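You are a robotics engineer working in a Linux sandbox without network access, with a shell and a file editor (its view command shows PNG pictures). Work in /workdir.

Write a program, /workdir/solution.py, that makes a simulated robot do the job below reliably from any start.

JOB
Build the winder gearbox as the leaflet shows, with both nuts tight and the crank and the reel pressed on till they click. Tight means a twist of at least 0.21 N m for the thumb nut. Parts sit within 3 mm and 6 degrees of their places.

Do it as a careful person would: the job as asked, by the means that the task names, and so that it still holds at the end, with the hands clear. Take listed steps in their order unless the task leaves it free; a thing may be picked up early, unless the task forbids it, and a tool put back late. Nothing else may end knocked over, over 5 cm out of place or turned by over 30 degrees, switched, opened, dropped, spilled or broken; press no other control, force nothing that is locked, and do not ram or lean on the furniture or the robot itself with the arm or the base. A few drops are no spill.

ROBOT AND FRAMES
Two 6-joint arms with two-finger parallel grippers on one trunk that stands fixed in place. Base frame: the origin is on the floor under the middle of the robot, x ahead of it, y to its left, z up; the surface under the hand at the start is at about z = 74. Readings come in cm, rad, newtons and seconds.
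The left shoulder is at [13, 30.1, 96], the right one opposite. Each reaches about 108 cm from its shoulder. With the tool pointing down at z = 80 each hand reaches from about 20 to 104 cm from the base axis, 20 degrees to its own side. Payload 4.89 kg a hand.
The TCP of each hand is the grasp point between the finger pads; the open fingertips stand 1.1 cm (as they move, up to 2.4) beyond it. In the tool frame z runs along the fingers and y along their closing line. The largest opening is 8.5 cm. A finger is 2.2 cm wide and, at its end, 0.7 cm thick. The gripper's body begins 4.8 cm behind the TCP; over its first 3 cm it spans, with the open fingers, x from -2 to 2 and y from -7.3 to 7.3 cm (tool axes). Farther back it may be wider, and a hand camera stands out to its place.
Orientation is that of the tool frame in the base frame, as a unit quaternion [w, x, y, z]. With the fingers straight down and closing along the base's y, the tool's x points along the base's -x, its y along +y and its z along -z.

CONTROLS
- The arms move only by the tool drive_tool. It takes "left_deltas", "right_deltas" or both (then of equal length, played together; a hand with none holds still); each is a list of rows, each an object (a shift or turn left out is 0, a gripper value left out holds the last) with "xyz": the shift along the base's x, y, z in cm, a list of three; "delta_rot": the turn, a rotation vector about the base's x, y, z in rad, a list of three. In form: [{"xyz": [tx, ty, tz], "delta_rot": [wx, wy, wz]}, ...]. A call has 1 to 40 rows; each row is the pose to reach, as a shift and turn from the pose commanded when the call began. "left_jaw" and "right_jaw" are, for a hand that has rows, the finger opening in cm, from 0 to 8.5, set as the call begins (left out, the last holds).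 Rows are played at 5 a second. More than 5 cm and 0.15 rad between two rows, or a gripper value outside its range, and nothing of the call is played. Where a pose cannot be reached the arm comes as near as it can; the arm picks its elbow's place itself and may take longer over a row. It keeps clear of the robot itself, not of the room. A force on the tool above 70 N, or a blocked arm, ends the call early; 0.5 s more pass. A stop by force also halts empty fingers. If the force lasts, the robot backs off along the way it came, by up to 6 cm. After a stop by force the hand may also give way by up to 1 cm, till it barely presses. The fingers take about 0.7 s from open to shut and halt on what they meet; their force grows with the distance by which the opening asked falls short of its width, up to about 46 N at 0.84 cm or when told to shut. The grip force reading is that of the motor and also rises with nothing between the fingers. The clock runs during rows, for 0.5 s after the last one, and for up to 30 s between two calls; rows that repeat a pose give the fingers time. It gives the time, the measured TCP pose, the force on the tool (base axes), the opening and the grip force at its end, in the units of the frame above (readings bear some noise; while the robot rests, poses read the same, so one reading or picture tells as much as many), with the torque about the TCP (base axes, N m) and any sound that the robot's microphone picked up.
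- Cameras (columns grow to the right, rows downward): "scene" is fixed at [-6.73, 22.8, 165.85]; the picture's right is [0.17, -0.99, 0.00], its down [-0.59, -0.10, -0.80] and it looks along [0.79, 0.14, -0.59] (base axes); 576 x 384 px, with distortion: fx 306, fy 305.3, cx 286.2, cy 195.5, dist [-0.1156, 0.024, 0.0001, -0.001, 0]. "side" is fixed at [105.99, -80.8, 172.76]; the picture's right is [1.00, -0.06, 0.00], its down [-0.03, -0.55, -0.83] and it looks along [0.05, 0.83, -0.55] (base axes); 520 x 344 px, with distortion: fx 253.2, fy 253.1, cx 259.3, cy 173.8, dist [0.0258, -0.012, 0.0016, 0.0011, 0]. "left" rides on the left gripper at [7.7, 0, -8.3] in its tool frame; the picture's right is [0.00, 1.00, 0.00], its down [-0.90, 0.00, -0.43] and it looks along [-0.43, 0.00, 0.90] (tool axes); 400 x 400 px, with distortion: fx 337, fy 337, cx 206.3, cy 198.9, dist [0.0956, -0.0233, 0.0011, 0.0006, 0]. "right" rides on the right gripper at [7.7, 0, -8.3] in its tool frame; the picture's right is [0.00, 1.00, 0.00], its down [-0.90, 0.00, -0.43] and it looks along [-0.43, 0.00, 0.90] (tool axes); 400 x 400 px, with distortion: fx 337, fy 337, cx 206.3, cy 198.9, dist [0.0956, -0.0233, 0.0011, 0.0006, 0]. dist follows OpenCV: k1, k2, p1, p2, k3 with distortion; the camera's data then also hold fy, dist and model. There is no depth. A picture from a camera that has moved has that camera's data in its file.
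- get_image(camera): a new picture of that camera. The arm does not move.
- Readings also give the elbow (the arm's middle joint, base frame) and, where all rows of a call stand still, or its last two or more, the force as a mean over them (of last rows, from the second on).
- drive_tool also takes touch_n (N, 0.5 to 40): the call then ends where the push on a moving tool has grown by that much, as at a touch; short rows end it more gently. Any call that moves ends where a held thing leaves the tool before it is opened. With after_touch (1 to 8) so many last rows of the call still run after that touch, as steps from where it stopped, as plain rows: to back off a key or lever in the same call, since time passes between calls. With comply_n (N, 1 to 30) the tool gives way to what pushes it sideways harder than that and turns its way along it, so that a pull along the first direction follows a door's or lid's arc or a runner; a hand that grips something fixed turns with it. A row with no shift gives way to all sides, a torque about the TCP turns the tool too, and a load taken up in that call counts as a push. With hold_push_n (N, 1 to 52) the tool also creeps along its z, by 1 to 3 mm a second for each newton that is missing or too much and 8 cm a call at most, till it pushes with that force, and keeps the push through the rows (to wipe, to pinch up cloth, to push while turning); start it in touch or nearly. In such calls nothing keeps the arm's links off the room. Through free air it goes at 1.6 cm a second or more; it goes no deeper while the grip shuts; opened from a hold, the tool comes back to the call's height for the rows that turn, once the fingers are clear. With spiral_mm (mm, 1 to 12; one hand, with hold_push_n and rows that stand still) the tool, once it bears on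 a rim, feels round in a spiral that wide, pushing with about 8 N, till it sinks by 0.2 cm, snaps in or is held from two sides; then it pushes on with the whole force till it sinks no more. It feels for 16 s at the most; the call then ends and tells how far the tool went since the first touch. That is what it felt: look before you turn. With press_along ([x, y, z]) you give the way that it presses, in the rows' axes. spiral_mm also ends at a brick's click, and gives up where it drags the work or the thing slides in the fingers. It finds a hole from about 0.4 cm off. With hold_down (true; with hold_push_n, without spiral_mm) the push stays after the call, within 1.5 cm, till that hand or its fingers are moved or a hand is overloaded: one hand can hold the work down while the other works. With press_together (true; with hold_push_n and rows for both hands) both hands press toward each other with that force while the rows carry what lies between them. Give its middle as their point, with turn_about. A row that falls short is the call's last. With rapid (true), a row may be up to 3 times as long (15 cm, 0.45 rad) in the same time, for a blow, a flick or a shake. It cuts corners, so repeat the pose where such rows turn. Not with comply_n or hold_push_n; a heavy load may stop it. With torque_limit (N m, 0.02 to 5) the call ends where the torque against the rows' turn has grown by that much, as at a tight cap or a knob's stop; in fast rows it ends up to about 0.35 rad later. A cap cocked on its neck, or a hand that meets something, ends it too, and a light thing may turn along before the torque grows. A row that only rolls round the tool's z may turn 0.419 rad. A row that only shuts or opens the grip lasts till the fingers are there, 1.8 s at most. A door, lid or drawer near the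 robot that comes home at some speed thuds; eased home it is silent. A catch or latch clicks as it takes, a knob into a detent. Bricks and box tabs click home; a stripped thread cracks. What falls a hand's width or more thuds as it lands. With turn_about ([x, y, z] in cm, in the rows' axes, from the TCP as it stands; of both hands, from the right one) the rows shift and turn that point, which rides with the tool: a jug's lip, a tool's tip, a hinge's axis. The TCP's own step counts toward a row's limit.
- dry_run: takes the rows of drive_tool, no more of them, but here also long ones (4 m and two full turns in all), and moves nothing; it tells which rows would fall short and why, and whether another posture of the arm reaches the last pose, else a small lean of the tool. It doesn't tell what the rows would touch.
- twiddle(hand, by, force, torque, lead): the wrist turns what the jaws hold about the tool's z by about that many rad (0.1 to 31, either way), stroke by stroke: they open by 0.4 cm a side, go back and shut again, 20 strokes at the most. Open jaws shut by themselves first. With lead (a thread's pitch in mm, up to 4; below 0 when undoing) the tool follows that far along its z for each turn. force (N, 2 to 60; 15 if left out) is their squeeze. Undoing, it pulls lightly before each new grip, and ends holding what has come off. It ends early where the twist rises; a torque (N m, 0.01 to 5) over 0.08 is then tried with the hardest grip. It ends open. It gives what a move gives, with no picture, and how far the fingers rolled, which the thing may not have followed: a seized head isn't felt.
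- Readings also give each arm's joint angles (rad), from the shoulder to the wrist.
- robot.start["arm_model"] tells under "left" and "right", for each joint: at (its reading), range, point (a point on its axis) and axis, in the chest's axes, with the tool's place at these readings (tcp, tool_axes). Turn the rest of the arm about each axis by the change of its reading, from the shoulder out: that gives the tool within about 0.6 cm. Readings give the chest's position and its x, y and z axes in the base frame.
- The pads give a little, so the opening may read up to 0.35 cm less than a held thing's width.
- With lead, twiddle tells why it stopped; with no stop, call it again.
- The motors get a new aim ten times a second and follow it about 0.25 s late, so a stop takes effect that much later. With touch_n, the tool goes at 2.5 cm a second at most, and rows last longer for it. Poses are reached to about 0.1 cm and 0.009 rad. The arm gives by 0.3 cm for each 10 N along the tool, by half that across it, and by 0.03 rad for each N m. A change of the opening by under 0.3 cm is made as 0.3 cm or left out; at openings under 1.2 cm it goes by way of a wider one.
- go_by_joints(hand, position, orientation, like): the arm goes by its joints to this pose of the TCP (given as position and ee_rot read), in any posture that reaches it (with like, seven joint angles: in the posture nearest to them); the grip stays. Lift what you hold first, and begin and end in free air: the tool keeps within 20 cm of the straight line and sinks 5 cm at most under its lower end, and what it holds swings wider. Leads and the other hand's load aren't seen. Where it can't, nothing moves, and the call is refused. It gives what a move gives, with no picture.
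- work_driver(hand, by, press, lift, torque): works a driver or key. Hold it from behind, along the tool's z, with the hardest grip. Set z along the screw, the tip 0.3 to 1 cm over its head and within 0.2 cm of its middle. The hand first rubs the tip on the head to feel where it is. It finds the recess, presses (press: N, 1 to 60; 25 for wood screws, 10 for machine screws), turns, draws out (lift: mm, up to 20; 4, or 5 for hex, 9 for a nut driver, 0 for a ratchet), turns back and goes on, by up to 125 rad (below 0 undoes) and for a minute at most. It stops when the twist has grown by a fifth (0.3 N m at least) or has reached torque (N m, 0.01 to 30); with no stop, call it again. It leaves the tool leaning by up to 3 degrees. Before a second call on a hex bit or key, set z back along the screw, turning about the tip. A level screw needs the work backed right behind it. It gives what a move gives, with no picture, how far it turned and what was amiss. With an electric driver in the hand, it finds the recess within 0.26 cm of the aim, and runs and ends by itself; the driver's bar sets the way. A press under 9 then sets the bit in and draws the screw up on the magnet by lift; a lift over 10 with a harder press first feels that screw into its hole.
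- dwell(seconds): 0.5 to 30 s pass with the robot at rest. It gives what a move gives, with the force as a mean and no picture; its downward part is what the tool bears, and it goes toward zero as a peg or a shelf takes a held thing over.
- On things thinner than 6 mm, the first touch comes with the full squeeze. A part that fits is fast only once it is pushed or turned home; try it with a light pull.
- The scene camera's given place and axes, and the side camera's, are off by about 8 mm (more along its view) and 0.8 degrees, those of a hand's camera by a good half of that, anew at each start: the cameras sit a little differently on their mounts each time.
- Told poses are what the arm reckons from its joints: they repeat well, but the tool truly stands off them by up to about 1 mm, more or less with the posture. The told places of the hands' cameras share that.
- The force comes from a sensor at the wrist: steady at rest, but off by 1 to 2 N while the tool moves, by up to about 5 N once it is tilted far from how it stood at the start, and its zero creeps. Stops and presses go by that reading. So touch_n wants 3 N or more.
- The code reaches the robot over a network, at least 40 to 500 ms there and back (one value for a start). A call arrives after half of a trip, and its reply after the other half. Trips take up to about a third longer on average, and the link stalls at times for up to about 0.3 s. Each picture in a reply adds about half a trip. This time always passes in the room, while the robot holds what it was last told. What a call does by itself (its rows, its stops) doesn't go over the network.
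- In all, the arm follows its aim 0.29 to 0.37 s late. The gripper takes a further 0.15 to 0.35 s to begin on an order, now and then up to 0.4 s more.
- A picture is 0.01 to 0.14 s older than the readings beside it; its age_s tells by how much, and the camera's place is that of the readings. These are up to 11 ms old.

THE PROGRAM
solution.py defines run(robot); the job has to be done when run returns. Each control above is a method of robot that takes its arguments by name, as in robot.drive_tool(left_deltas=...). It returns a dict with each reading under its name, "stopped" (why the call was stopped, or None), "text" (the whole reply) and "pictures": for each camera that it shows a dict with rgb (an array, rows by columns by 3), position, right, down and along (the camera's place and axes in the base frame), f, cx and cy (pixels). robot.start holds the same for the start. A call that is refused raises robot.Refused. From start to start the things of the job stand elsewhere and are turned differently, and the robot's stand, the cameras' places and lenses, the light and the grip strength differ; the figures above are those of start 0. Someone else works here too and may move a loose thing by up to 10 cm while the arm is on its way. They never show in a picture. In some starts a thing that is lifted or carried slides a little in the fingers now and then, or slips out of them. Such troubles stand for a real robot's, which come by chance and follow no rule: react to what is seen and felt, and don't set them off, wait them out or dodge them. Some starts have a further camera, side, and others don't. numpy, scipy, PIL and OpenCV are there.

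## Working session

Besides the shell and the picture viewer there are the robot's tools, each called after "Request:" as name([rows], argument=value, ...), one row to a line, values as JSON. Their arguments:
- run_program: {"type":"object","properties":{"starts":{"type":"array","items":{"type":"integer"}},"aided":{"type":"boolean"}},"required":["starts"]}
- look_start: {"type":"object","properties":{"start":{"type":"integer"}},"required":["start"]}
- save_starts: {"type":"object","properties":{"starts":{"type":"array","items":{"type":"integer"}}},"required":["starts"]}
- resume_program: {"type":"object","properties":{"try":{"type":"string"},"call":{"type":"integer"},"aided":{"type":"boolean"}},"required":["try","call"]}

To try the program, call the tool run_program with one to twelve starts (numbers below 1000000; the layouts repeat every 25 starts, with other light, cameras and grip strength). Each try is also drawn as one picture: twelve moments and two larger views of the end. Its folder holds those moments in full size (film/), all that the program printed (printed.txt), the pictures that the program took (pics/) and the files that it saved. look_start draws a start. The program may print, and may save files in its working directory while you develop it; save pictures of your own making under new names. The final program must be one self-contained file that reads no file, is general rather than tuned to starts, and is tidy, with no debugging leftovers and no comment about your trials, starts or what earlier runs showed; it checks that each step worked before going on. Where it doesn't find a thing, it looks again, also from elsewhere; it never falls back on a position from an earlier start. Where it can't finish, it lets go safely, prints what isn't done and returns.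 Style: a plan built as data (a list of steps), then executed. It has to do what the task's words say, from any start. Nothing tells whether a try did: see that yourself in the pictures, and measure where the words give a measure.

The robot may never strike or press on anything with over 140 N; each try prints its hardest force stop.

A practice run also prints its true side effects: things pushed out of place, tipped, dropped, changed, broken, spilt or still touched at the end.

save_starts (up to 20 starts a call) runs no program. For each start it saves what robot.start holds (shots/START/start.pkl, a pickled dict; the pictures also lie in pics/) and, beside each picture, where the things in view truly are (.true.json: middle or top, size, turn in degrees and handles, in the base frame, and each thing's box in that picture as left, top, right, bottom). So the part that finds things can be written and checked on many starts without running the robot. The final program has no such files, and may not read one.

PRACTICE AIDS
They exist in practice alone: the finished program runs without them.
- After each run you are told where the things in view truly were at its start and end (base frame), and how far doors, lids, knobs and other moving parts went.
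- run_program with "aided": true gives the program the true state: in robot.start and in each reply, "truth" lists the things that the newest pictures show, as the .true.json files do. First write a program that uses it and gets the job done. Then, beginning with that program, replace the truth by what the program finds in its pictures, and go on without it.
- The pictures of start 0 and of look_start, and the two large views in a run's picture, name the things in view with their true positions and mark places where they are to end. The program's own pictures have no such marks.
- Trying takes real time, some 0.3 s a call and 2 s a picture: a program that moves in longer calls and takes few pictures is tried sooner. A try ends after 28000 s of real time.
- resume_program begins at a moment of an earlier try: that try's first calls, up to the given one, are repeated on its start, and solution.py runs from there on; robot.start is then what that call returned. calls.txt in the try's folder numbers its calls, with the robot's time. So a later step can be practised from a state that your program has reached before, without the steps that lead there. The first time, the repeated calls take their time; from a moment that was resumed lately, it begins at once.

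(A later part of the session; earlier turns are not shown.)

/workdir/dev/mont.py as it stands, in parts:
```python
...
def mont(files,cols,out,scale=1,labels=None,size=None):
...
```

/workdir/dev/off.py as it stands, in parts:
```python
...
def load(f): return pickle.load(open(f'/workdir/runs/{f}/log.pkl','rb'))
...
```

View /workdir/dev/a.png

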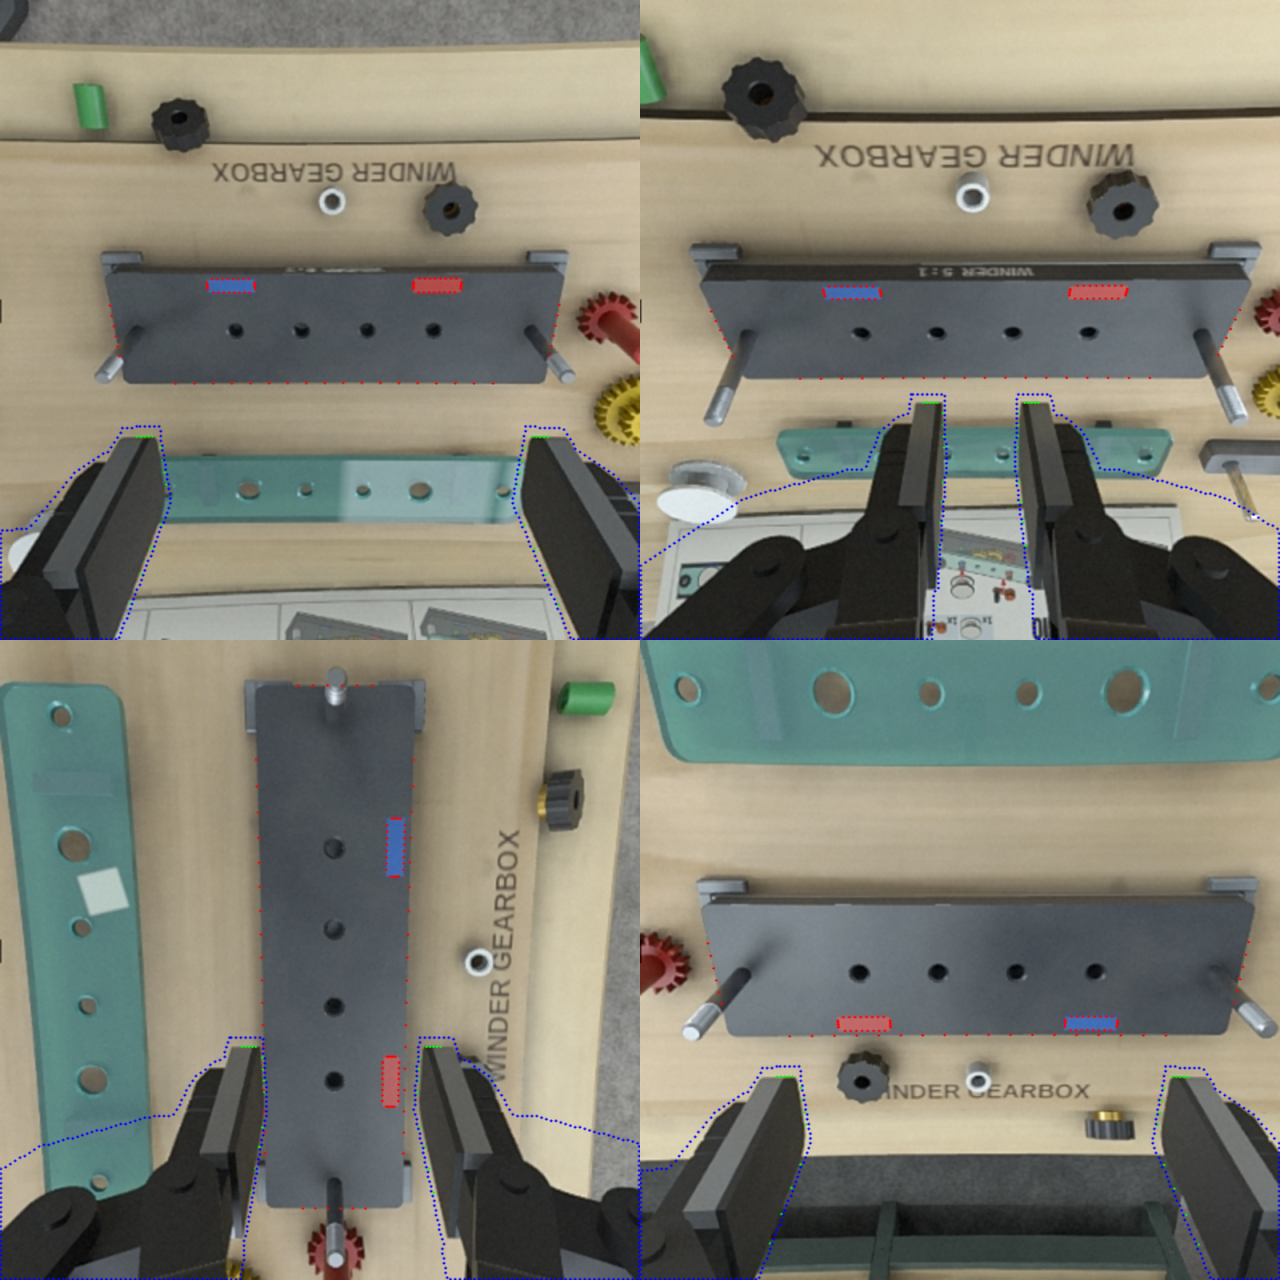

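```bash
cd /workdir; ls -la . src dev; wc -l src/*.py dev/*.py
```

```text
.:
total 44
drwxr-xr-x  8 agent agent 4096 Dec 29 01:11 .
drwxr-xr-x 22 root  root  4096 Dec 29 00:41 ..
drwxr-xr-x  2 agent agent 4096 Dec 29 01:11 dev
drwxr-xr-x  2 agent agent 4096 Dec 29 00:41 pics
drwxr-xr-x 15 agent agent 4096 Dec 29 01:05 runs
drwxr-xr-x 27 agent agent 4096 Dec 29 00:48 shots
-rw-r--r--  1 agent agent 8142 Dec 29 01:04 solution.py
drwxr-xr-x  2 agent agent 4096 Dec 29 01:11 src
drwxr-xr-x  3 agent agent 4096 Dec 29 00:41 start0

dev:
total 6716
drwxr-xr-x 2 agent agent    4096 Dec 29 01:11 .
drwxr-xr-x 8 agent agent    4096 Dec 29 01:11 ..
-rw-r--r-- 1 agent agent 1852993 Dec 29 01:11 a.png
-rw-r--r-- 1 agent agent 1963694 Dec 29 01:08 b.png
-rw-r--r-- 1 agent agent    2830 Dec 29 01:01 ba.py
-rw-r--r-- 1 agent agent    2436 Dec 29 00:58 bot1.py
-rw-r--r-- 1 agent agent 2984832 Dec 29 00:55 c.png
-rw-r--r-- 1 agent agent    2690 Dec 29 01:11 cal.pkl
-rw-r--r-- 1 agent agent     550 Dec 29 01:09 crops.py
-rw-r--r-- 1 agent agent     324 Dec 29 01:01 env.py
-rw-r--r-- 1 agent agent    1019 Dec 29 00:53 ex1.py
-rw-r--r-- 1 agent agent    1396 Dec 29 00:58 ex2.py
-rw-r--r-- 1 agent agent    1975 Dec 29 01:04 ex3.py
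-rw-r--r-- 1 agent agent     958 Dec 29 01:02 fing.py
-rw-r--r-- 1 agent agent    2517 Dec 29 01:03 fing2.py
-rw-r--r-- 1 agent agent    1155 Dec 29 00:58 kin.py
-rw-r--r-- 1 agent agent    2576 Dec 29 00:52 lib0.py
-rw-r--r-- 1 agent agent     897 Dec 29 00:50 mont.py
-rw-r--r-- 1 agent agent     913 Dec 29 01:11 off.py
-rw-r--r-- 1 agent agent    1449 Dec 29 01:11 t_cal.py

src:
total 28
drwxr-xr-x 2 agent agent 4096 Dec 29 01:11 .
drwxr-xr-x 8 agent agent 4096 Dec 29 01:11 ..
-rw-r--r-- 1 agent agent 2524 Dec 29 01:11 a_core.py
-rw-r--r-- 1 agent agent 7053 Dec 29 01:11 b_view.py
-rw-r--r-- 1 agent agent 5848 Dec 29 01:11 c_kit.py
   93 src/a_core.py
  148 src/b_view.py
  125 src/c_kit.py
   51 dev/ba.py
   46 dev/bot1.py
   11 dev/crops.py
    6 dev/env.py
   20 dev/ex1.py
   27 dev/ex2.py
   35 dev/ex3.py
   19 dev/fing.py
   40 dev/fing2.py
   22 dev/kin.py
   47 dev/lib0.py
   18 dev/mont.py
   14 dev/off.py
   16 dev/t_cal.py
  738 total
```

```bash
cd /workdir; cat src/a_core.py src/b_view.py src/c_kit.py
```

```text
"""Builds the winder gearbox of the leaflet with one arm and its hand camera.

Lengths are in cm, angles in rad, forces in N.  Once the base plate is found, all work is
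done in the kit's frame: origin on the board under the middle of the plate, x toward the
blue mark, y toward the cover's rest, z up.
"""
from dataclasses import dataclass, field

import cv2
import numpy as np
from scipy import ndimage
from scipy.optimize import least_squares
from scipy.spatial.transform import Rotation

# ---------------------------------------------------------------- geometry

X, Y, Z = np.eye(3)
DOWN = np.diag([-1.0, 1.0, -1.0])          # the tool's axes with the fingers straight down


class Trouble(Exception):
    """A step did not go as it should."""


def unit(v):
    v = np.asarray(v, float)
    return v / np.maximum(np.linalg.norm(v, axis=-1, keepdims=True), 1e-12)


def turn(rotvec):
    return Rotation.from_rotvec(rotvec).as_matrix()


def rotvec(matrix):
    return Rotation.from_matrix(matrix).as_rotvec()


def wrap(angle):
    return (angle + np.pi) % (2 * np.pi) - np.pi


def heading(v):
    return np.arctan2(v[..., 1], v[..., 0])


def level(angle):
    """The horizontal unit vector(s) with this heading."""
    return np.stack([np.cos(angle), np.sin(angle), np.zeros_like(angle)], -1)


def swing(a, b):
    """The rotation vector of the shortest turn from direction a to direction b."""
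    axis = np.cross(a, b)
    sine = np.linalg.norm(axis)
    if sine < 1e-9:
        return np.zeros(3) if a @ b > 0 else np.pi * unit(np.cross(a, [0.6, 0.8, 0.1]))
    return axis / sine * np.arctan2(sine, a @ b)


class Pose:
    """A place p and axes R (columns); `a @ b` chains poses, `a(points)` maps points."""

    def __init__(self, p=(0, 0, 0), R=np.eye(3)):
        self.p, self.R = np.array(p, float), np.array(R, float)

    def __matmul__(self, other):
        return Pose(self(other.p), self.R @ other.R)

    def __call__(self, points):
        return np.asarray(points, float) @ self.R.T + self.p

    def local(self, points):
        return (np.asarray(points, float) - self.p) @ self.R

    def inverse(self):
        return Pose(-self.p @ self.R, self.R.T)

    def shifted(self, by):
        return Pose(self.p + by, self.R)

    def turned(self, by, about):
        R = turn(by)
        return Pose(about + R @ (self.p - about), R @ self.R)

    @property
    def axis(self):
        return self.R[:, 2]

    @property
    def tilt(self):
        return np.arccos(np.clip(self.R[2, 2], -1, 1))


# ---------------------------------------------------------------- pictures

MOUNT = Pose([7.7, 0.0, -8.3], turn([-0.3488, -0.3488, 1.5424]))   # the camera in the tool frame


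def finger_tip(jaw):
    """How far the finger tips stand beyond the TCP at this opening."""
    return np.sqrt(33.05 - (jaw / 2 - 0.55) ** 2) - 3.3


class View:
    """One picture of a hand's camera, with the tool's pose and the opening at that time."""

    def __init__(self, picture, jaw, frame, mount):
        self.rgb = np.asarray(picture["rgb"], np.float32)
        self.focal = np.array([picture["f"], picture.get("fy", picture["f"])], float)
        self.centre = np.array([picture["cx"], picture["cy"]], float)
        self.dist = np.array(picture.get("dist", np.zeros(5)), float)
        axes = np.column_stack([picture["right"], picture["down"], picture["along"]])
        self.tool_in_base = Pose(picture["position"], turn(rotvec(axes))) @ MOUNT.inverse()
        self.jaw = jaw
        self.size = np.array(self.rgb.shape[1::-1])
        smooth = cv2.GaussianBlur(self.rgb, (0, 0), 0.6)
        red, green, blue = np.moveaxis(smooth, -1, 0)
        self.tones = np.dstack([(red + green + blue) / 3, red - green, (red + green) / 2 - blue])
        self.place(frame, mount)

    def place(self, frame, mount):
        self.tool = frame.inverse() @ self.tool_in_base
        self.camera = self.tool @ mount

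    def project(self, points, camera=None):
        local = (camera or self.camera).local(points)
        xy = local[..., :2] / np.maximum(local[..., 2:], 0.1)
        x, y = np.moveaxis(np.clip(xy, -1.5, 1.5), -1, 0)
        k1, k2, p1, p2, k3 = self.dist
        r2 = x * x + y * y
        gain = 1 + r2 * (k1 + r2 * (k2 + r2 * k3))
        return np.stack([x * gain + 2 * p1 * x * y + p2 * (r2 + 2 * x * x),
                         y * gain + 2 * p2 * x * y + p1 * (r2 + 2 * y * y)], -1) * self.focal + self.centre

    def rays(self, pixels):
        matrix = np.array([[self.focal[0], 0, self.centre[0]], [0, self.focal[1], self.centre[1]], [0, 0, 1]])
        xy = cv2.undistortPoints(np.array(pixels, float).reshape(-1, 1, 2), matrix, self.dist)[:, 0]
        return unit(np.column_stack([xy, np.ones(len(xy))])) @ self.camera.R.T

    def on_plane(self, pixels, z):
        rays = self.rays(pixels)
        return self.camera.p + rays * ((z - self.camera.p[2]) / np.minimum(rays[:, 2:], -1e-3))

    def scale(self, point):
        """Pixels per cm at this point."""
        return self.focal[0] / np.linalg.norm(point - self.camera.p)

    def within(self, pixels, margin=3):
        return np.all((pixels >= margin) & (pixels <= self.size - 1 - margin), -1)

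    def sample(self, image, pixels):
        grid = np.asarray(pixels, np.float32)
        flat = grid.reshape(len(grid), -1, 2)
        values = cv2.remap(image, flat, None, cv2.INTER_LINEAR, borderMode=cv2.BORDER_REPLICATE)
        return values.reshape(grid.shape[:-1] + image.shape[2:])

    def paint(self, clouds, grow=0):
        """The mask of the pixels that the convex hulls of these point clouds cover."""
        mask = np.zeros(self.rgb.shape[:2], np.uint8)
        for cloud in clouds:
            hull = cv2.convexHull(np.int32(self.project(cloud) * 16))
            cv2.fillConvexPoly(mask, hull, 1, shift=4)
        return cv2.dilate(mask, np.ones((2 * grow + 1,) * 2, np.uint8)) > 0


@dataclass
class Edges:
    """Points on a thing's edges, each with the edge's direction and its outward side."""
    points: np.ndarray
    along: np.ndarray
    outward: np.ndarray
    contrast: np.ndarray        # the outward change of tones to look for; all 0 for any change

    @staticmethod
    def line(a, b, outward, count, contrast=(0, 0, 0)):
        rows = (np.tile(np.array(v, float), (count, 1)) for v in (unit(np.subtract(b, a)), outward, contrast))
        return Edges(np.linspace(a, b, count), *rows)

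    @staticmethod
    def circle(centre, radius, angles, contrast=(0, 0, 0)):
        return Edges(centre + radius * level(angles), level(angles + np.pi / 2), level(angles),
                     np.tile(np.array(contrast, float), (len(angles), 1)))

    @staticmethod
    def join(parts):
        return Edges(*(np.concatenate(column) for column in zip(*(vars(e).values() for e in parts))))

    def __getitem__(self, keep):
        return Edges(*(column[keep] for column in vars(self).values()))


BRIGHTER = (1, 0, 0)


class Match:
    """Where a view shows these edges, searched within `reach` pixels across each of them."""
    STEP, FAINT = 0.5, 2.5

    def __init__(self, view, edges, pose, reach):
        pixels = view.project(pose(edges.points))
        along = view.project(pose(edges.points + 0.02 * edges.along)) - pixels
        outward = view.project(pose(edges.points + 0.02 * edges.outward)) - pixels
        normal = unit(along[:, ::-1] * [1, -1])
        normal[(normal * outward).sum(1) < 0] *= -1
        seen = view.within(pixels, reach + 2)
        edges, pixels, normal = edges[seen], pixels[seen], normal[seen]
        self.view, self.count = view, len(pixels)
        if not self.count:
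            self.points, self.pixels, self.normal, self.weight = np.zeros((0, 3)), pixels, normal, np.zeros(0)
            return
        steps = np.arange(-reach - 1.5, reach + 1.6, self.STEP)
        profile = view.sample(view.tones, pixels[:, None] + steps[:, None] * normal[:, None])
        slope = (profile[:, 3:] + profile[:, 2:-1] - profile[:, 1:-2] - profile[:, :-3]) / (4 * self.STEP)
        steps = (steps[3:] + steps[:-3]) / 2
        signed = (slope * edges.contrast[:, None]).sum(-1)
        strength = np.where(edges.contrast.any(1)[:, None], signed, np.linalg.norm(slope, axis=-1))
        before, here, after = strength[:, :-2], strength[:, 1:-1], strength[:, 2:]
        peaks = np.where((here >= before) & (here > after), np.maximum(here, 0), 0)
        best = np.argmax(peaks * np.exp(-0.8 * (steps[1:-1] / reach) ** 2), 1)
        rows = np.arange(self.count)
        before, here, after = before[rows, best], here[rows, best], after[rows, best]
        offset = steps[best + 1] + self.STEP * (before - after) / (2 * np.minimum(before - 2 * here + after, -1e-6))
        found = peaks[rows, best] > self.FAINT
        self.points, self.normal = edges.points[found], normal[found]
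        self.pixels = (pixels + offset[:, None] * normal)[found]
        self.weight = np.minimum(here[found] / 14, 1)

    def misses(self, pose, camera=None):
        """How far each edge point of the thing at this pose lies from where it was seen."""
        return ((self.view.project(pose(self.points), camera) - self.pixels) * self.normal).sum(1)

    def support(self, pose):
        """How many of the edge points the picture bears out."""
        return float(np.sum(np.sqrt(self.weight) * np.exp(-0.5 * (self.misses(pose) / 0.7) ** 2)))


def soften(misses, scale):
    """Residuals whose squares sum to a Cauchy loss, so that stray edges count little."""
    return np.sign(misses) * scale * np.sqrt(np.log1p((misses / scale) ** 2))


# ---------------------------------------------------------------- the kit and the calibration

PLATE_TOP, PLATE_HALF = 2.0, np.array([12.5, 3.5])
MARK_X, MARK_Y, MARK_Z, MARK_HALF = 5.7, -2.8, 2.03, np.array([1.3, 0.4])
AXLE_X, STUD_X = (-5.7, -1.9, 1.9, 5.7), (-11.0, 11.0)
REDDER, BLUER = np.array([0, 1.0, 0]), np.array([0, 0, -1.0])


def blobs(mask):
    """The connected patches of a mask, each as an array of its pixels."""
    labels, _ = ndimage.label(mask)
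    for number, box in enumerate(ndimage.find_objects(labels), 1):
        rows, columns = np.nonzero(labels[box] == number)
        yield np.column_stack([columns + box[1].start, rows + box[0].start])


def spot_plate(view, z):
    """The kit's frame from a view that shows the plate's red and blue mark at about height z."""
    red, green, blue = np.moveaxis(cv2.GaussianBlur(view.rgb, (0, 0), 0.7) + 8, -1, 0)

    def marks(mask):
        for pixels in blobs(mask):
            spots = view.on_plane(pixels, z)
            if len(pixels) >= 8 and 1.3 < np.linalg.norm(np.ptp(spots, axis=0)) < 5:
                yield spots.mean(0)

    xs = np.linspace(-9, 9, 13)
    plate = np.array([[x, y, PLATE_TOP] for x in xs for y in (-1.4, 1.4, 2.6)])
    board = np.array([[x, 7.0, 0] for x in xs])
    blue_marks = list(marks((blue > 1.45 * red) & (blue > 1.2 * green)))
    for a in marks((red > 1.5 * green) & (red > 1.35 * blue) & (green < 1.25 * blue)):
        for b in blue_marks:
            if abs(np.linalg.norm(b - a) - 2 * MARK_X) > 1.3:
                continue
            axes = turn(heading(b - a) * Z)
            frame = Pose((a + b) / 2 - axes @ [0, MARK_Y, MARK_Z], axes)
            on, beside = (view.sample(view.rgb, view.project(frame(p)))[:, 0] for p in (plate, board))
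            if np.percentile(on, 80) < 0.75 * np.percentile(beside, 75):
                return frame
    return None


def mark_edges():
    lines = []
    for x, colour in ((-MARK_X, REDDER), (MARK_X, BLUER)):
        middle = np.array([x, MARK_Y, MARK_Z])
        for side in (-1, 1):
            a, b = middle + side * MARK_HALF[1] * Y, middle + side * MARK_HALF[0] * X
            lines += [Edges.line(a - X, a + X, side * Y, 8, -colour),
                      Edges.line(b - 0.2 * Y, b + 0.2 * Y, side * X, 5, -colour)]
    return Edges.join(lines)


def plate_edges(eye):
    """The plate's outline, where it stands out against the board when seen from eye."""
    lines = []
    for outward, along, half, length in ((X, Y, PLATE_HALF[0], 1.6), (Y, X, PLATE_HALF[1], 9.5)):
        for side in (-1, 1):
            middle = side * half * outward + PLATE_TOP * Z
            if side * outward @ (eye - middle) < -2:
                lines.append(Edges.line(middle - length * along, middle + length * along,
                                        side * outward, int(4 + 1.5 * length), BRIGHTER))
    return Edges.join(lines + [mark_edges()])


def finger_edges(jaw):
    """The outline of the pads in the tool frame; their rounded tips are seen set back."""
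    tip, lines = finger_tip(jaw), []
    for side in (-1, 1):
        y = side * jaw / 2
        lines += [Edges.line([0.88, y + 0.15 * side, tip], [0.88, y + 0.5 * side, tip], Z, 5, BRIGHTER),
                  Edges.line([0.55, y, tip], [-0.55, y, tip], -side * Y, 4, BRIGHTER),
                  Edges.line([-1.1, y, tip - 0.7], [-1.1, y, tip - 2.7], -side * Y, 4, BRIGHTER)]
    return Edges.join(lines)


def finger_clouds(jaw):
    """Point clouds in the tool frame whose hulls hold the fingers as the camera sees them."""
    tip = finger_tip(jaw)
    pieces = ([(1.1, 0, 0.75, 0), (1.1, 0, 0.75, 3.8)],
              [(0.8, 0.5, 1.0, 0.5), (0.8, 0.5, 1.4, 1.2), (0.9, 0.5, 1.6, 3.5)],
              [(1.8, 0.1, 1.5, 3.6), (1.8, 0.1, 3.2, 4.3), (1.8, 0.1, 4.2, 5.6), (1.8, 0.1, 4.5, 7.5)])
    return [np.array([[sx * x, side * (jaw / 2 + y), tip - back]
                      for x, inner, outer, back in piece for y in (inner, outer) for sx in (-1, 1)])
            for side in (-1, 1) for piece in pieces]


def fingers_in(view, grow=1):
    return view.paint([view.tool(cloud) for cloud in finger_clouds(view.jaw)], grow)


def unhidden(view, edges, pose, mask):
    pixels = np.clip(np.int32(view.project(pose(edges.points)) + 0.5), 0, view.size - 1)
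    return edges[~mask[pixels[:, 1], pixels[:, 0]]]


def calibrate(views, frame, mount, reaches=(14, 9, 6, 4, 2.5, 1.5, 1.5)):
    """Fits the kit's frame and the camera's true mount to views of the plate and the fingers."""
    def unpack(v):
        return Pose(v[:3], turn(v[3] * Z)), Pose(MOUNT.p + v[4:7], MOUNT.R @ turn(v[7:]))

    def residuals(v):
        kit, camera = unpack(v)
        rows = [np.sqrt(m.weight) * soften(m.misses(kit, m.view.tool_in_base @ camera), reach / 4) for m in plates]
        rows += [0.5 * np.sqrt(m.weight) * soften(m.misses(Pose(), camera), reach / 4) for m in pads]
        return np.concatenate(rows + [v[4:7] / 0.5, v[7:] / 0.01])

    values = np.r_[frame.p, heading(frame.R[:, 0]), mount.p - MOUNT.p, rotvec(MOUNT.R.T @ mount.R)]
    for reach in reaches:
        frame, mount = unpack(values)
        plates, pads = [], []
        for view in views:
            view.place(frame, mount)
            edges = mark_edges() if reach > 5 else plate_edges(view.camera.p)
            plates.append(Match(view, unhidden(view, edges, Pose(), fingers_in(view, 4)), Pose(), reach))
            if reach < 7:
                pads.append(Match(view, finger_edges(view.jaw), view.tool, 1.5 * reach))
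        values = least_squares(residuals, values, x_scale=np.r_[1, 1, 1, 0.05, 1, 1, 1, 0.05, 0.05, 0.05]).x
    frame, mount = unpack(values)
    for view in views:
        view.place(frame, mount)
    quality = sum(m.support(Pose()) for m in plates) / max(sum(m.count for m in plates), 1)
    return frame, mount, quality
```

```bash
cd /workdir; cat dev/kin.py dev/bot1.py dev/ex3.py dev/off.py dev/t_cal.py dev/mont.py
```

```text
def wrap(a): return (a + np.pi) % (2 * np.pi) - np.pi
class Kin:
    """Closed-form kinematics of one arm with its elbow up and its wrist out."""
    UPPER, FORE, SIDE, WRIST, TOOL = 42.5, 39.2, 13.4, 10.0, 24.2
    def __init__(s, start, hand):
        m = start['arm_model'][hand]
        s.hub = np.array(m['point'][0]) + start['chest position']
        s.sign = -1.0 if hand == 'left' else 1.0
    def solve(s, p, R):
        """returns (spare reach, q1, q5, q6)"""
        p, R = np.asarray(p, float), np.asarray(R, float)
        z = R[..., 2]
        w = p - s.TOOL * z - s.hub
        rad = np.hypot(w[..., 0], w[..., 1])
        az = np.arctan2(w[..., 1], w[..., 0]) - s.sign * np.arcsin(np.minimum(s.SIDE / rad, 1))
        out = np.stack([np.cos(az), np.sin(az), 0 * az], -1)
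        n = np.stack([-np.sin(az), np.cos(az), 0 * az], -1)
        a5 = np.cross(z, n); a5 /= np.linalg.norm(a5, axis=-1, keepdims=True)
        w4 = w - s.WRIST * a5
        reach = np.hypot((w4 * out).sum(-1), w4[..., 2])
        q6 = s.sign * np.arctan2((a5 * R[..., 1]).sum(-1), -(a5 * R[..., 0]).sum(-1))
        return s.UPPER + s.FORE - reach, s.sign * az, q6
def lean_spin(R):
    z=R[:,2]; ax=np.cross([0,0,-1.],z); sn=np.linalg.norm(ax)
    lean=ax/sn*np.arctan2(sn,-z[2]) if sn>1e-9 else np.zeros(3)
    S=rv(-lean)@R@DOWN.T
    return lean,np.arctan2(S[1,0],S[0,0])
class Bot:
    def __init__(s,robot):
        s.r=robot; s.last=robot.start; s.log=[]; s.truth=robot.start.get('truth')
        s.kin={h:Kin(robot.start,h) for h in ('left','right')} if 'arm_model' in robot.start else None
    def pose(s,h): return np.array(s.last[h+'_position']),quat2R(s.last[h+'_ee_rot'])
    def drive(s,h,poses,jaw=None,**kw):
        p0,R0=s.pose(h)
        rows=[{'xyz':[float(x) for x in p-p0],'delta_rot':[float(x) for x in Rot.from_matrix(R@R0.T).as_rotvec()]} for p,R in poses]
        a={h+'_deltas':rows}
        if jaw is not None: a[h+'_jaw']=float(jaw)
        s.last=s.r.drive_tool(**a,**kw)
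        for k in s.last:
            if 'reach' in k: print('!!',k,s.last[k])
        return s.last
    def move(s,h,p,R=None,jaw=None,step=4.0,rot=0.13,hold=1,**kw):
        p0,R0=s.pose(h); p=np.asarray(p,float)
        if R is None: R=R0
        l0,s0=lean_spin(R0); l1,s1=lean_spin(R); ds=wrap(s1-s0)
        if s.kin and abs(ds)>0.3:
            k=s.kin[h]; dq=k.solve(p,R)[2]-k.solve(p0,R0)[2]
            ds=min((ds,ds-2*np.pi,ds+2*np.pi),key=lambda d:abs(-k.sign*d-dq))
        n=max(1,int(np.ceil(max(np.linalg.norm(p-p0)/step,(abs(ds)+np.linalg.norm(l1-l0))/rot))))
        path=[(p0+(p-p0)*t,rv(l0+(l1-l0)*t)@Rz(s0+ds*t)@DOWN) for t in np.arange(1,n+1)/n]+[(p,R)]*hold
        m=22 if abs(ds)>2.5 else 40
        for i in range(0,len(path),m):
            s.drive(h,path[i:i+m],jaw,**kw)
            if s.last['stopped']: break
        return s.last
    def pic(s,c,name=None):
        o=s.r.get_image(camera=c); p=o['pictures'][c]; s.truth=o.get('truth')
        s.log.append(dict(name=name,cam=c,pic=p,state={k:v for k,v in s.last.items() if k not in('pictures','truth')},truth=s.truth))
        return p
    def save(s,f='log.pkl'): pickle.dump(s.log,open(f,'wb'))
def kit_from_truth(truth):
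    c=[t for t in truth if t['name']=='acrylic cover'][0]
    a=np.radians(c['yaw']); K=Rz(a); o=np.array(c['centre'])-12*K[:,1]; o[2]=75.0
    return o,K
def view(tgt,dist,az,tilt):
    "camera looks at tgt, heading az, tilt from vertical"
    hd=np.array([np.cos(az),np.sin(az),0]); al=hd*np.sin(tilt)+[0,0,-np.cos(tilt)]
    return look_pose(tgt,dist,al,hd*np.cos(tilt)+[0,0,np.sin(tilt)])
def plan_view(b,h,T,dist,spin,px=(206,185)):
    k=b.kin[h]; out=unit(np.r_[(T-k.hub)[:2],0]); ax=np.cross([0,0,-1.],out)
    c=unit([(px[0]-206.3)/337,(px[1]-198.9)/337,1]); Ct=Rot.from_rotvec([-0.3488,-0.3488,1.5424]).as_matrix()
    for lean in range(0,50,5):
        R=rv(ax*np.radians(lean))@Rz(spin)@DOWN
        p=T-R@(CAMP+dist*Ct@c)
        low=min((p+R@[0,s*4.6,1.1])[2] for s in(-1,1))
        if low<84: p=p-R@Ct@c*(84-low)/abs((R@Ct@c)[2])
        if k.solve(p,R)[0]>1.5: break
    return p,R
def run(robot):
    t0=time.time()
    b=Bot(robot); o,K=kit_from_truth(b.truth)
    h,g=('left','right') if o[1]>0 else ('right','left')
    b.move(g,[40,-35 if g=='right' else 35,105])
    a0=np.arctan2(K[1,1],K[0,1]); T=o+[0,0,2]; known=[]
    def note():
        for t in b.truth:
            if not any(t['name']==q['name'] and np.linalg.norm(np.subtract(t['centre'],q['centre']))<.5 for q in known): known.append(t)
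    note()
    for az,tilt,dist,w in [(0,25,30,8.5),(0,45,26,2),(90,10,25,4),(180,25,25,8.5)]:
        p,R=view(T,dist,a0+np.radians(az),np.radians(tilt))
        b.move(h,p,R,jaw=w,hold=2); b.pic(h,'base'); note()
    for x,y in [(-32,-4),(-30,10),(-11,14),(-11,-4),(11,-4),(11,15),(30,14),(30,-4)]:
        T=o+K@[x,y,0]; sp=np.arctan2(*(T-b.kin[h].hub)[1::-1])
        b.move(h,*plan_view(b,h,T,33,sp,(206,160))); b.pic(h,'survey'); note()
    parts=[t for t in known if t['name'] in ('crank gear','short spacer','long spacer','double gear','reel gear','metal pillar','thumb nut','crank','take-up reel')]
    parts+=[t for t in known if t['name']=='steel axle'][1:2]
    parts.sort(key=lambda t:-(np.array(t['centre'])-o)@K[:,0])
    for t in parts:
        T=np.array(t['centre']); sp=np.arctan2(*(T-b.kin[h].hub)[1::-1])
        for px in (106,306):
            b.move(h,*plan_view(b,h,T,20,sp,(px,170))); b.pic(h,'close'); b.log[-1]['part']=t
    b.log[0]['known']=known; b.log[0]['kit']=(o,K)
    b.save(); print(len(parts),time.time()-t0)
import sys,glob,pickle,time;sys.path.insert(0,'/workdir/dev')
from mont import *
for f in sorted(glob.glob('/workdir/src/[a-y]_*.py')): exec(compile(open(f).read(),f,'exec'))
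np.set_printoptions(precision=3,suppress=True,linewidth=170)
def load(f): return pickle.load(open(f'/workdir/runs/{f}/log.pkl','rb'))
def mkview(l,frame=Pose(),mount=MOUNT): return View(l['pic'],l['state'][l['cam']+'_gripper_width'],frame,mount)
def canvas(v,c=None,half=200,s=2,gamma=0.8):
    c=np.array([199.5,199.5]) if c is None else np.round(c)+.5
    im=cv2.getRectSubPix(np.uint8(255*(v.rgb[:,:,::-1]/255)**gamma),(2*half,2*half),(float(c[0]),float(c[1])))
    im=cv2.resize(im,None,fx=s,fy=s,interpolation=cv2.INTER_CUBIC)
    def dots(px,col=(0,0,255),r=1):
        for q in np.reshape(px,(-1,2)): cv2.circle(im,tuple(np.int32((((q-c)+half)*s-.5)*16)),int(r*16),col,-1,cv2.LINE_AA,4)
    return im,dots
DS=[0,2,3,9,10,15,18,21]
exec(open('/workdir/dev/off.py').read())
C={};ims=[]
for st in DS:
    L=load(f'007_start{st}');V=[mkview(l) for l in L if l['name']=='base'];o,K=L[0]['kit']
    fs=[spot_plate(v,77) for v in V];t=time.time()
    f,m,q=calibrate(V,[x for x in fs if x][0],MOUNT)
    print(st,[x is not None for x in fs],f.p-o,np.degrees(wrap(heading(f.R[:,0])-heading(K[:,0]))).round(2),m.p-MOUNT.p,np.degrees(rotvec(MOUNT.R.T@m.R)),round(q,2),round(time.time()-t,1))
    C[st]=(f.p,f.R,m.p,m.R)
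    r=[Match(v,plate_edges(v.camera.p),Pose(),2) for v in V];e=np.concatenate([x.misses(Pose()) for x in r]);P=np.concatenate([x.points for x in r])
    g=[Match(v,finger_edges(v.jaw),v.tool,2) for v in V];e2=np.concatenate([x.misses(x.view.tool) for x in g]);P2=np.concatenate([x.points for x in g])
    print('    marks',np.median(e[P[:,2]>2.01]).round(2),np.median(abs(e[P[:,2]>2.01])).round(2),'long',np.median(e[abs(P[:,1])==3.5]).round(2),'end',np.median(e[abs(P[:,0])==12.5]).round(2),'tip',np.median(e2[P2[:,0]>.8]).round(2),'in',np.median(e2[abs(P2[:,0])<.8]).round(2),'far',np.median(e2[P2[:,0]<-.8]).round(2))
    if st==3:
      for v in V:
        im,dots=canvas(v);dots(v.project(plate_edges(v.camera.p).points));dots(v.project(v.tool(finger_edges(v.jaw).points)),(0,255,0))
        cs,_=cv2.findContours(np.uint8(fingers_in(v)),0,1);[dots(c[::3,0],(255,0,0)) for c in cs];ims.append(im)
pickle.dump(C,open('dev/cal.pkl','wb'));mont(ims,2,'dev/a.png',0.8)
import cv2,numpy as np,sys
def mont(files,cols,out,scale=1,labels=None,size=None):
    ims=[]
    for i,f in enumerate(files):
        im=cv2.imread(f) if isinstance(f,str) else f
        if im is None: im=np.zeros((100,100,3),np.uint8)
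        if scale!=1: im=cv2.resize(im,None,fx=scale,fy=scale,interpolation=cv2.INTER_CUBIC if scale>1 else cv2.INTER_AREA)
        im=im.copy()
        if labels: cv2.putText(im,str(labels[i]),(3,14),0,0.5,(0,0,255),1)
        ims.append(im)
    h=max(i.shape[0] for i in ims);w=max(i.shape[1] for i in ims)
    rows=(len(ims)+cols-1)//cols
    o=np.zeros((rows*h,cols*w,3),np.uint8)
    for i,im in enumerate(ims):
        o[(i//cols)*h:(i//cols)*h+im.shape[0],(i%cols)*w:(i%cols)*w+im.shape[1]]=im
    cv2.imwrite(out,o)
if __name__=='__main__':
    mont(sys.argv[4:],int(sys.argv[2]),sys.argv[1],float(sys.argv[3]),[f.split('/')[-1] for f in sys.argv[4:]])
```

View /workdir/start0/pics/000_scene.png

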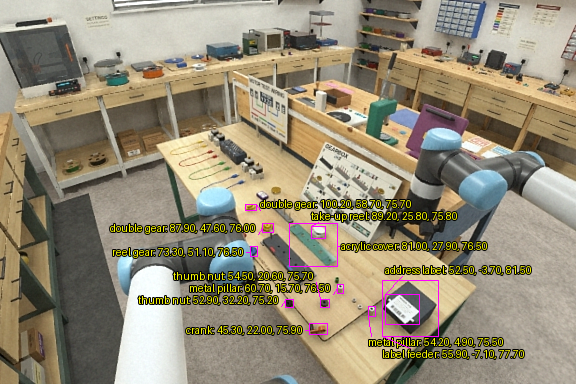

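```bash
cd /workdir; cat dev/lib0.py; python3 - <<'E'
import pickle,numpy as np,sys
sys.path.insert(0,'dev')
from mont import *
L=pickle.load(open('runs/007_start0/log.pkl','rb'))
o,K=L[0]['kit']
for t in L[0]['known']:
    print(t['name'],((np.array(t['centre'])-o)@K).round(1),t['size'],t.get('yaw'),t.get('tilt'),{k:v for k,v in t.items() if k not in('name','centre','size','yaw','tilt','box')})
ims=[np.ascontiguousarray(l['pic']['rgb'][:,:,::-1]) for l in L if l['name']=='survey']
mont(ims,4,'dev/a.png',1)
E
```

```text
import numpy as np, cv2, pickle, time
from scipy.spatial.transform import Rotation as Rot
def quat2R(q): return Rot.from_quat([q[1],q[2],q[3],q[0]]).as_matrix()
def R2quat(R):
    q=Rot.from_matrix(R).as_quat(); return [float(q[3]),float(q[0]),float(q[1]),float(q[2])]
def unit(v): v=np.asarray(v,float); return v/np.linalg.norm(v)
def rv(v): return Rot.from_rotvec(v).as_matrix()
DOWN=np.array([[-1,0,0],[0,1,0],[0,0,-1.]])
def Rz(a): return rv([0,0,a])
CAMP=np.array([7.7,0,-8.3]); CAMA=unit([-0.43,0,0.903])
def look_pose(target,dist,along,xdir):
    "tool pose so that camera looks along `along` at target from dist; picture down roughly xdir"
    a=unit(along); d=unit(np.asarray(xdir)-a*np.dot(a,xdir)); r=np.cross(d,a)
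    Ct=np.array([[0,1,0],[-0.903,0,-0.43],[-0.43,0,0.903]]).T
    R=np.array([r,d,a]).T@Ct.T
    R=Rot.from_matrix(R).as_matrix()
    return np.asarray(target)-a*dist-R@CAMP,R
class Bot:
    def __init__(s,robot):
        s.r=robot; s.last=robot.start; s.n=0; s.log=[]
    def pose(s,h): return np.array(s.last[h+'_position']),quat2R(s.last[h+'_ee_rot'])
    def move(s,h,p,R=None,jaw=None,step=4.0,rot=0.14,hold=1,**kw):
        p0,R0=s.pose(h)
        if R is None: R=R0
        d=np.asarray(p,float)-p0; w=Rot.from_matrix(R@R0.T).as_rotvec()
        n=max(1,int(np.ceil(max(np.linalg.norm(d)/step,np.linalg.norm(w)/rot))))
        if n>38:
            s.move(h,p0+d/2,rv(w/2)@R0,jaw,step,rot,0,**kw); return s.move(h,p,R,jaw,step,rot,hold,**kw)
        rows=[{'xyz':list(d*k/n),'delta_rot':list(w*k/n)} for k in list(range(1,n+1))+[n]*hold]
        a={h+'_deltas':rows}
        if jaw is not None: a[h+'_jaw']=jaw
        s.last=s.r.drive_tool(**a,**kw); return s.last
    def pic(s,c,name=None):
        o=s.r.get_image(camera=c); p=o['pictures'][c]
        s.log.append((name,c,p,{k:v for k,v in o.items() if k!='pictures'}))
        return p
    def save(s,f='log.pkl'): pickle.dump(s.log,open(f,'wb'))
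def camK(p): return np.array([[p['f'],0,p['cx']],[0,p.get('fy',p['f']),p['cy']],[0,0,1.]]),np.array(p.get('dist',[0,0,0,0,0]),float)
def camR(p): return Rot.from_matrix(np.array([p['right'],p['down'],p['along']]).T).as_matrix()
def ray(p,uv):
    K,D=camK(p); n=cv2.undistortPoints(np.array(uv,float).reshape(-1,1,2),K,D).reshape(-1,2)
    return np.c_[n,np.ones(len(n))]@camR(p).T
def onz(p,uv,z):
    d=ray(p,uv); o=np.array(p['position']); return o+d*((z-o[2])/d[:,2:3])
def proj(p,X):
    K,D=camK(p); Y=(np.array(X,float).reshape(-1,3)-p['position'])@camR(p)
    return cv2.projectPoints(Y,np.zeros(3),np.zeros(3),K,D)[0].reshape(-1,2)
crank gear [-20.4  -8.2   2.5] [3.2, 3.1, 5.1] 162.0 0 {'foot_top_z': [75.0, 80.1]}
short spacer [28.9  7.7  0.5] [1.4, 1.4, 1.0] -35.0 0 {'foot_top_z': [75.0, 76.0]}
long spacer [19.3  8.4  1. ] [1.4, 1.4, 2.0] 104.0 0 {'foot_top_z': [75.0, 77.0]}
double gear [-18.8   2.9   1. ] [5.1, 5.1, 2.0] -70.0 0 {'foot_top_z': [75.0, 77.0]}
double gear [-35.4   3.8   0.7] [5.1, 5.1, 2.0] -79.0 16 {'foot_top_z': [73.7, 77.6]}
reel gear [-11.   -9.8   1.5] [5.1, 5.1, 3.1] -157.0 0 {'foot_top_z': [75.0, 78.1]}
short spacer [31.9  7.4  0.5] [1.4, 1.4, 1.0] -20.0 0 {'foot_top_z': [75.0, 76.0]}
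metal pillar [23.   6.3  1.5] [1.8, 1.8, 3.1] -59.0 0 {'foot_top_z': [75.0, 78.1]}
metal pillar [35.2  9.3  0.5] [1.8, 1.8, 3.1] 18.0 0 {'foot_top_z': [74.0, 77.1]}
acrylic cover [ 0.  12.   1.5] [25.0, 5.2, 0.6] -135.0 0 {'foot_top_z': [76.2, 76.8]}
thumb nut [ 16.8 -10.9   0.2] [2.8, 2.8, 1.5] 38.0 50 {'foot_top_z': [73.5, 76.9]}
thumb nut [23.9 -1.6  0.7] [2.8, 2.8, 1.5] 120.0 0 {'foot_top_z': [75.0, 76.5]}
crank [29.4 -9.1  0.9] [5.0, 2.2, 3.0] 105.0 86 {'foot_top_z': [74.2, 77.6]}
take-up reel [-4.3 19.3  0.8] [5.2, 5.2, 2.2] 49.0 16 {'foot_top_z': [73.9, 77.6]}
address label [42.5 14.2  6.5] [8.0, 7.0, 0.0] -135.0 0 {'foot_top_z': [81.5, 81.6]}
label feeder [42.5 19.   2.7] [12.0, 11.8, 7.5] -135.0 0 {'foot_top_z': [74.0, 81.5]}
steel axle [-21.2  13.4   2.5] [0.8, 0.8, 5.0] -135.0 0 {'foot_top_z': [75.0, 80.0]}
gearbox base [-0.  -0.   3.6] [25.0, 7.0, 7.2] -135.0 0 {'foot_top_z': [75.0, 82.2]}
steel axle [-17.2  13.5   2.5] [0.8, 0.8, 5.0] -135.0 0 {'foot_top_z': [75.0, 80.0]}
gearbox kit board [0.  3.9 0.1] [68.0, 28.0, 2.2] -135.0 0 {'foot_top_z': [74.0, 76.2]}
steel axle [-29.2  13.5   2.5] [0.8, 0.8, 5.0] -135.0 0 {'foot_top_z': [75.0, 80.0]}
steel axle [-25.2  13.4   2.5] [0.8, 0.8, 5.0] -135.0 0 {'foot_top_z': [75.0, 80.0]}
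```

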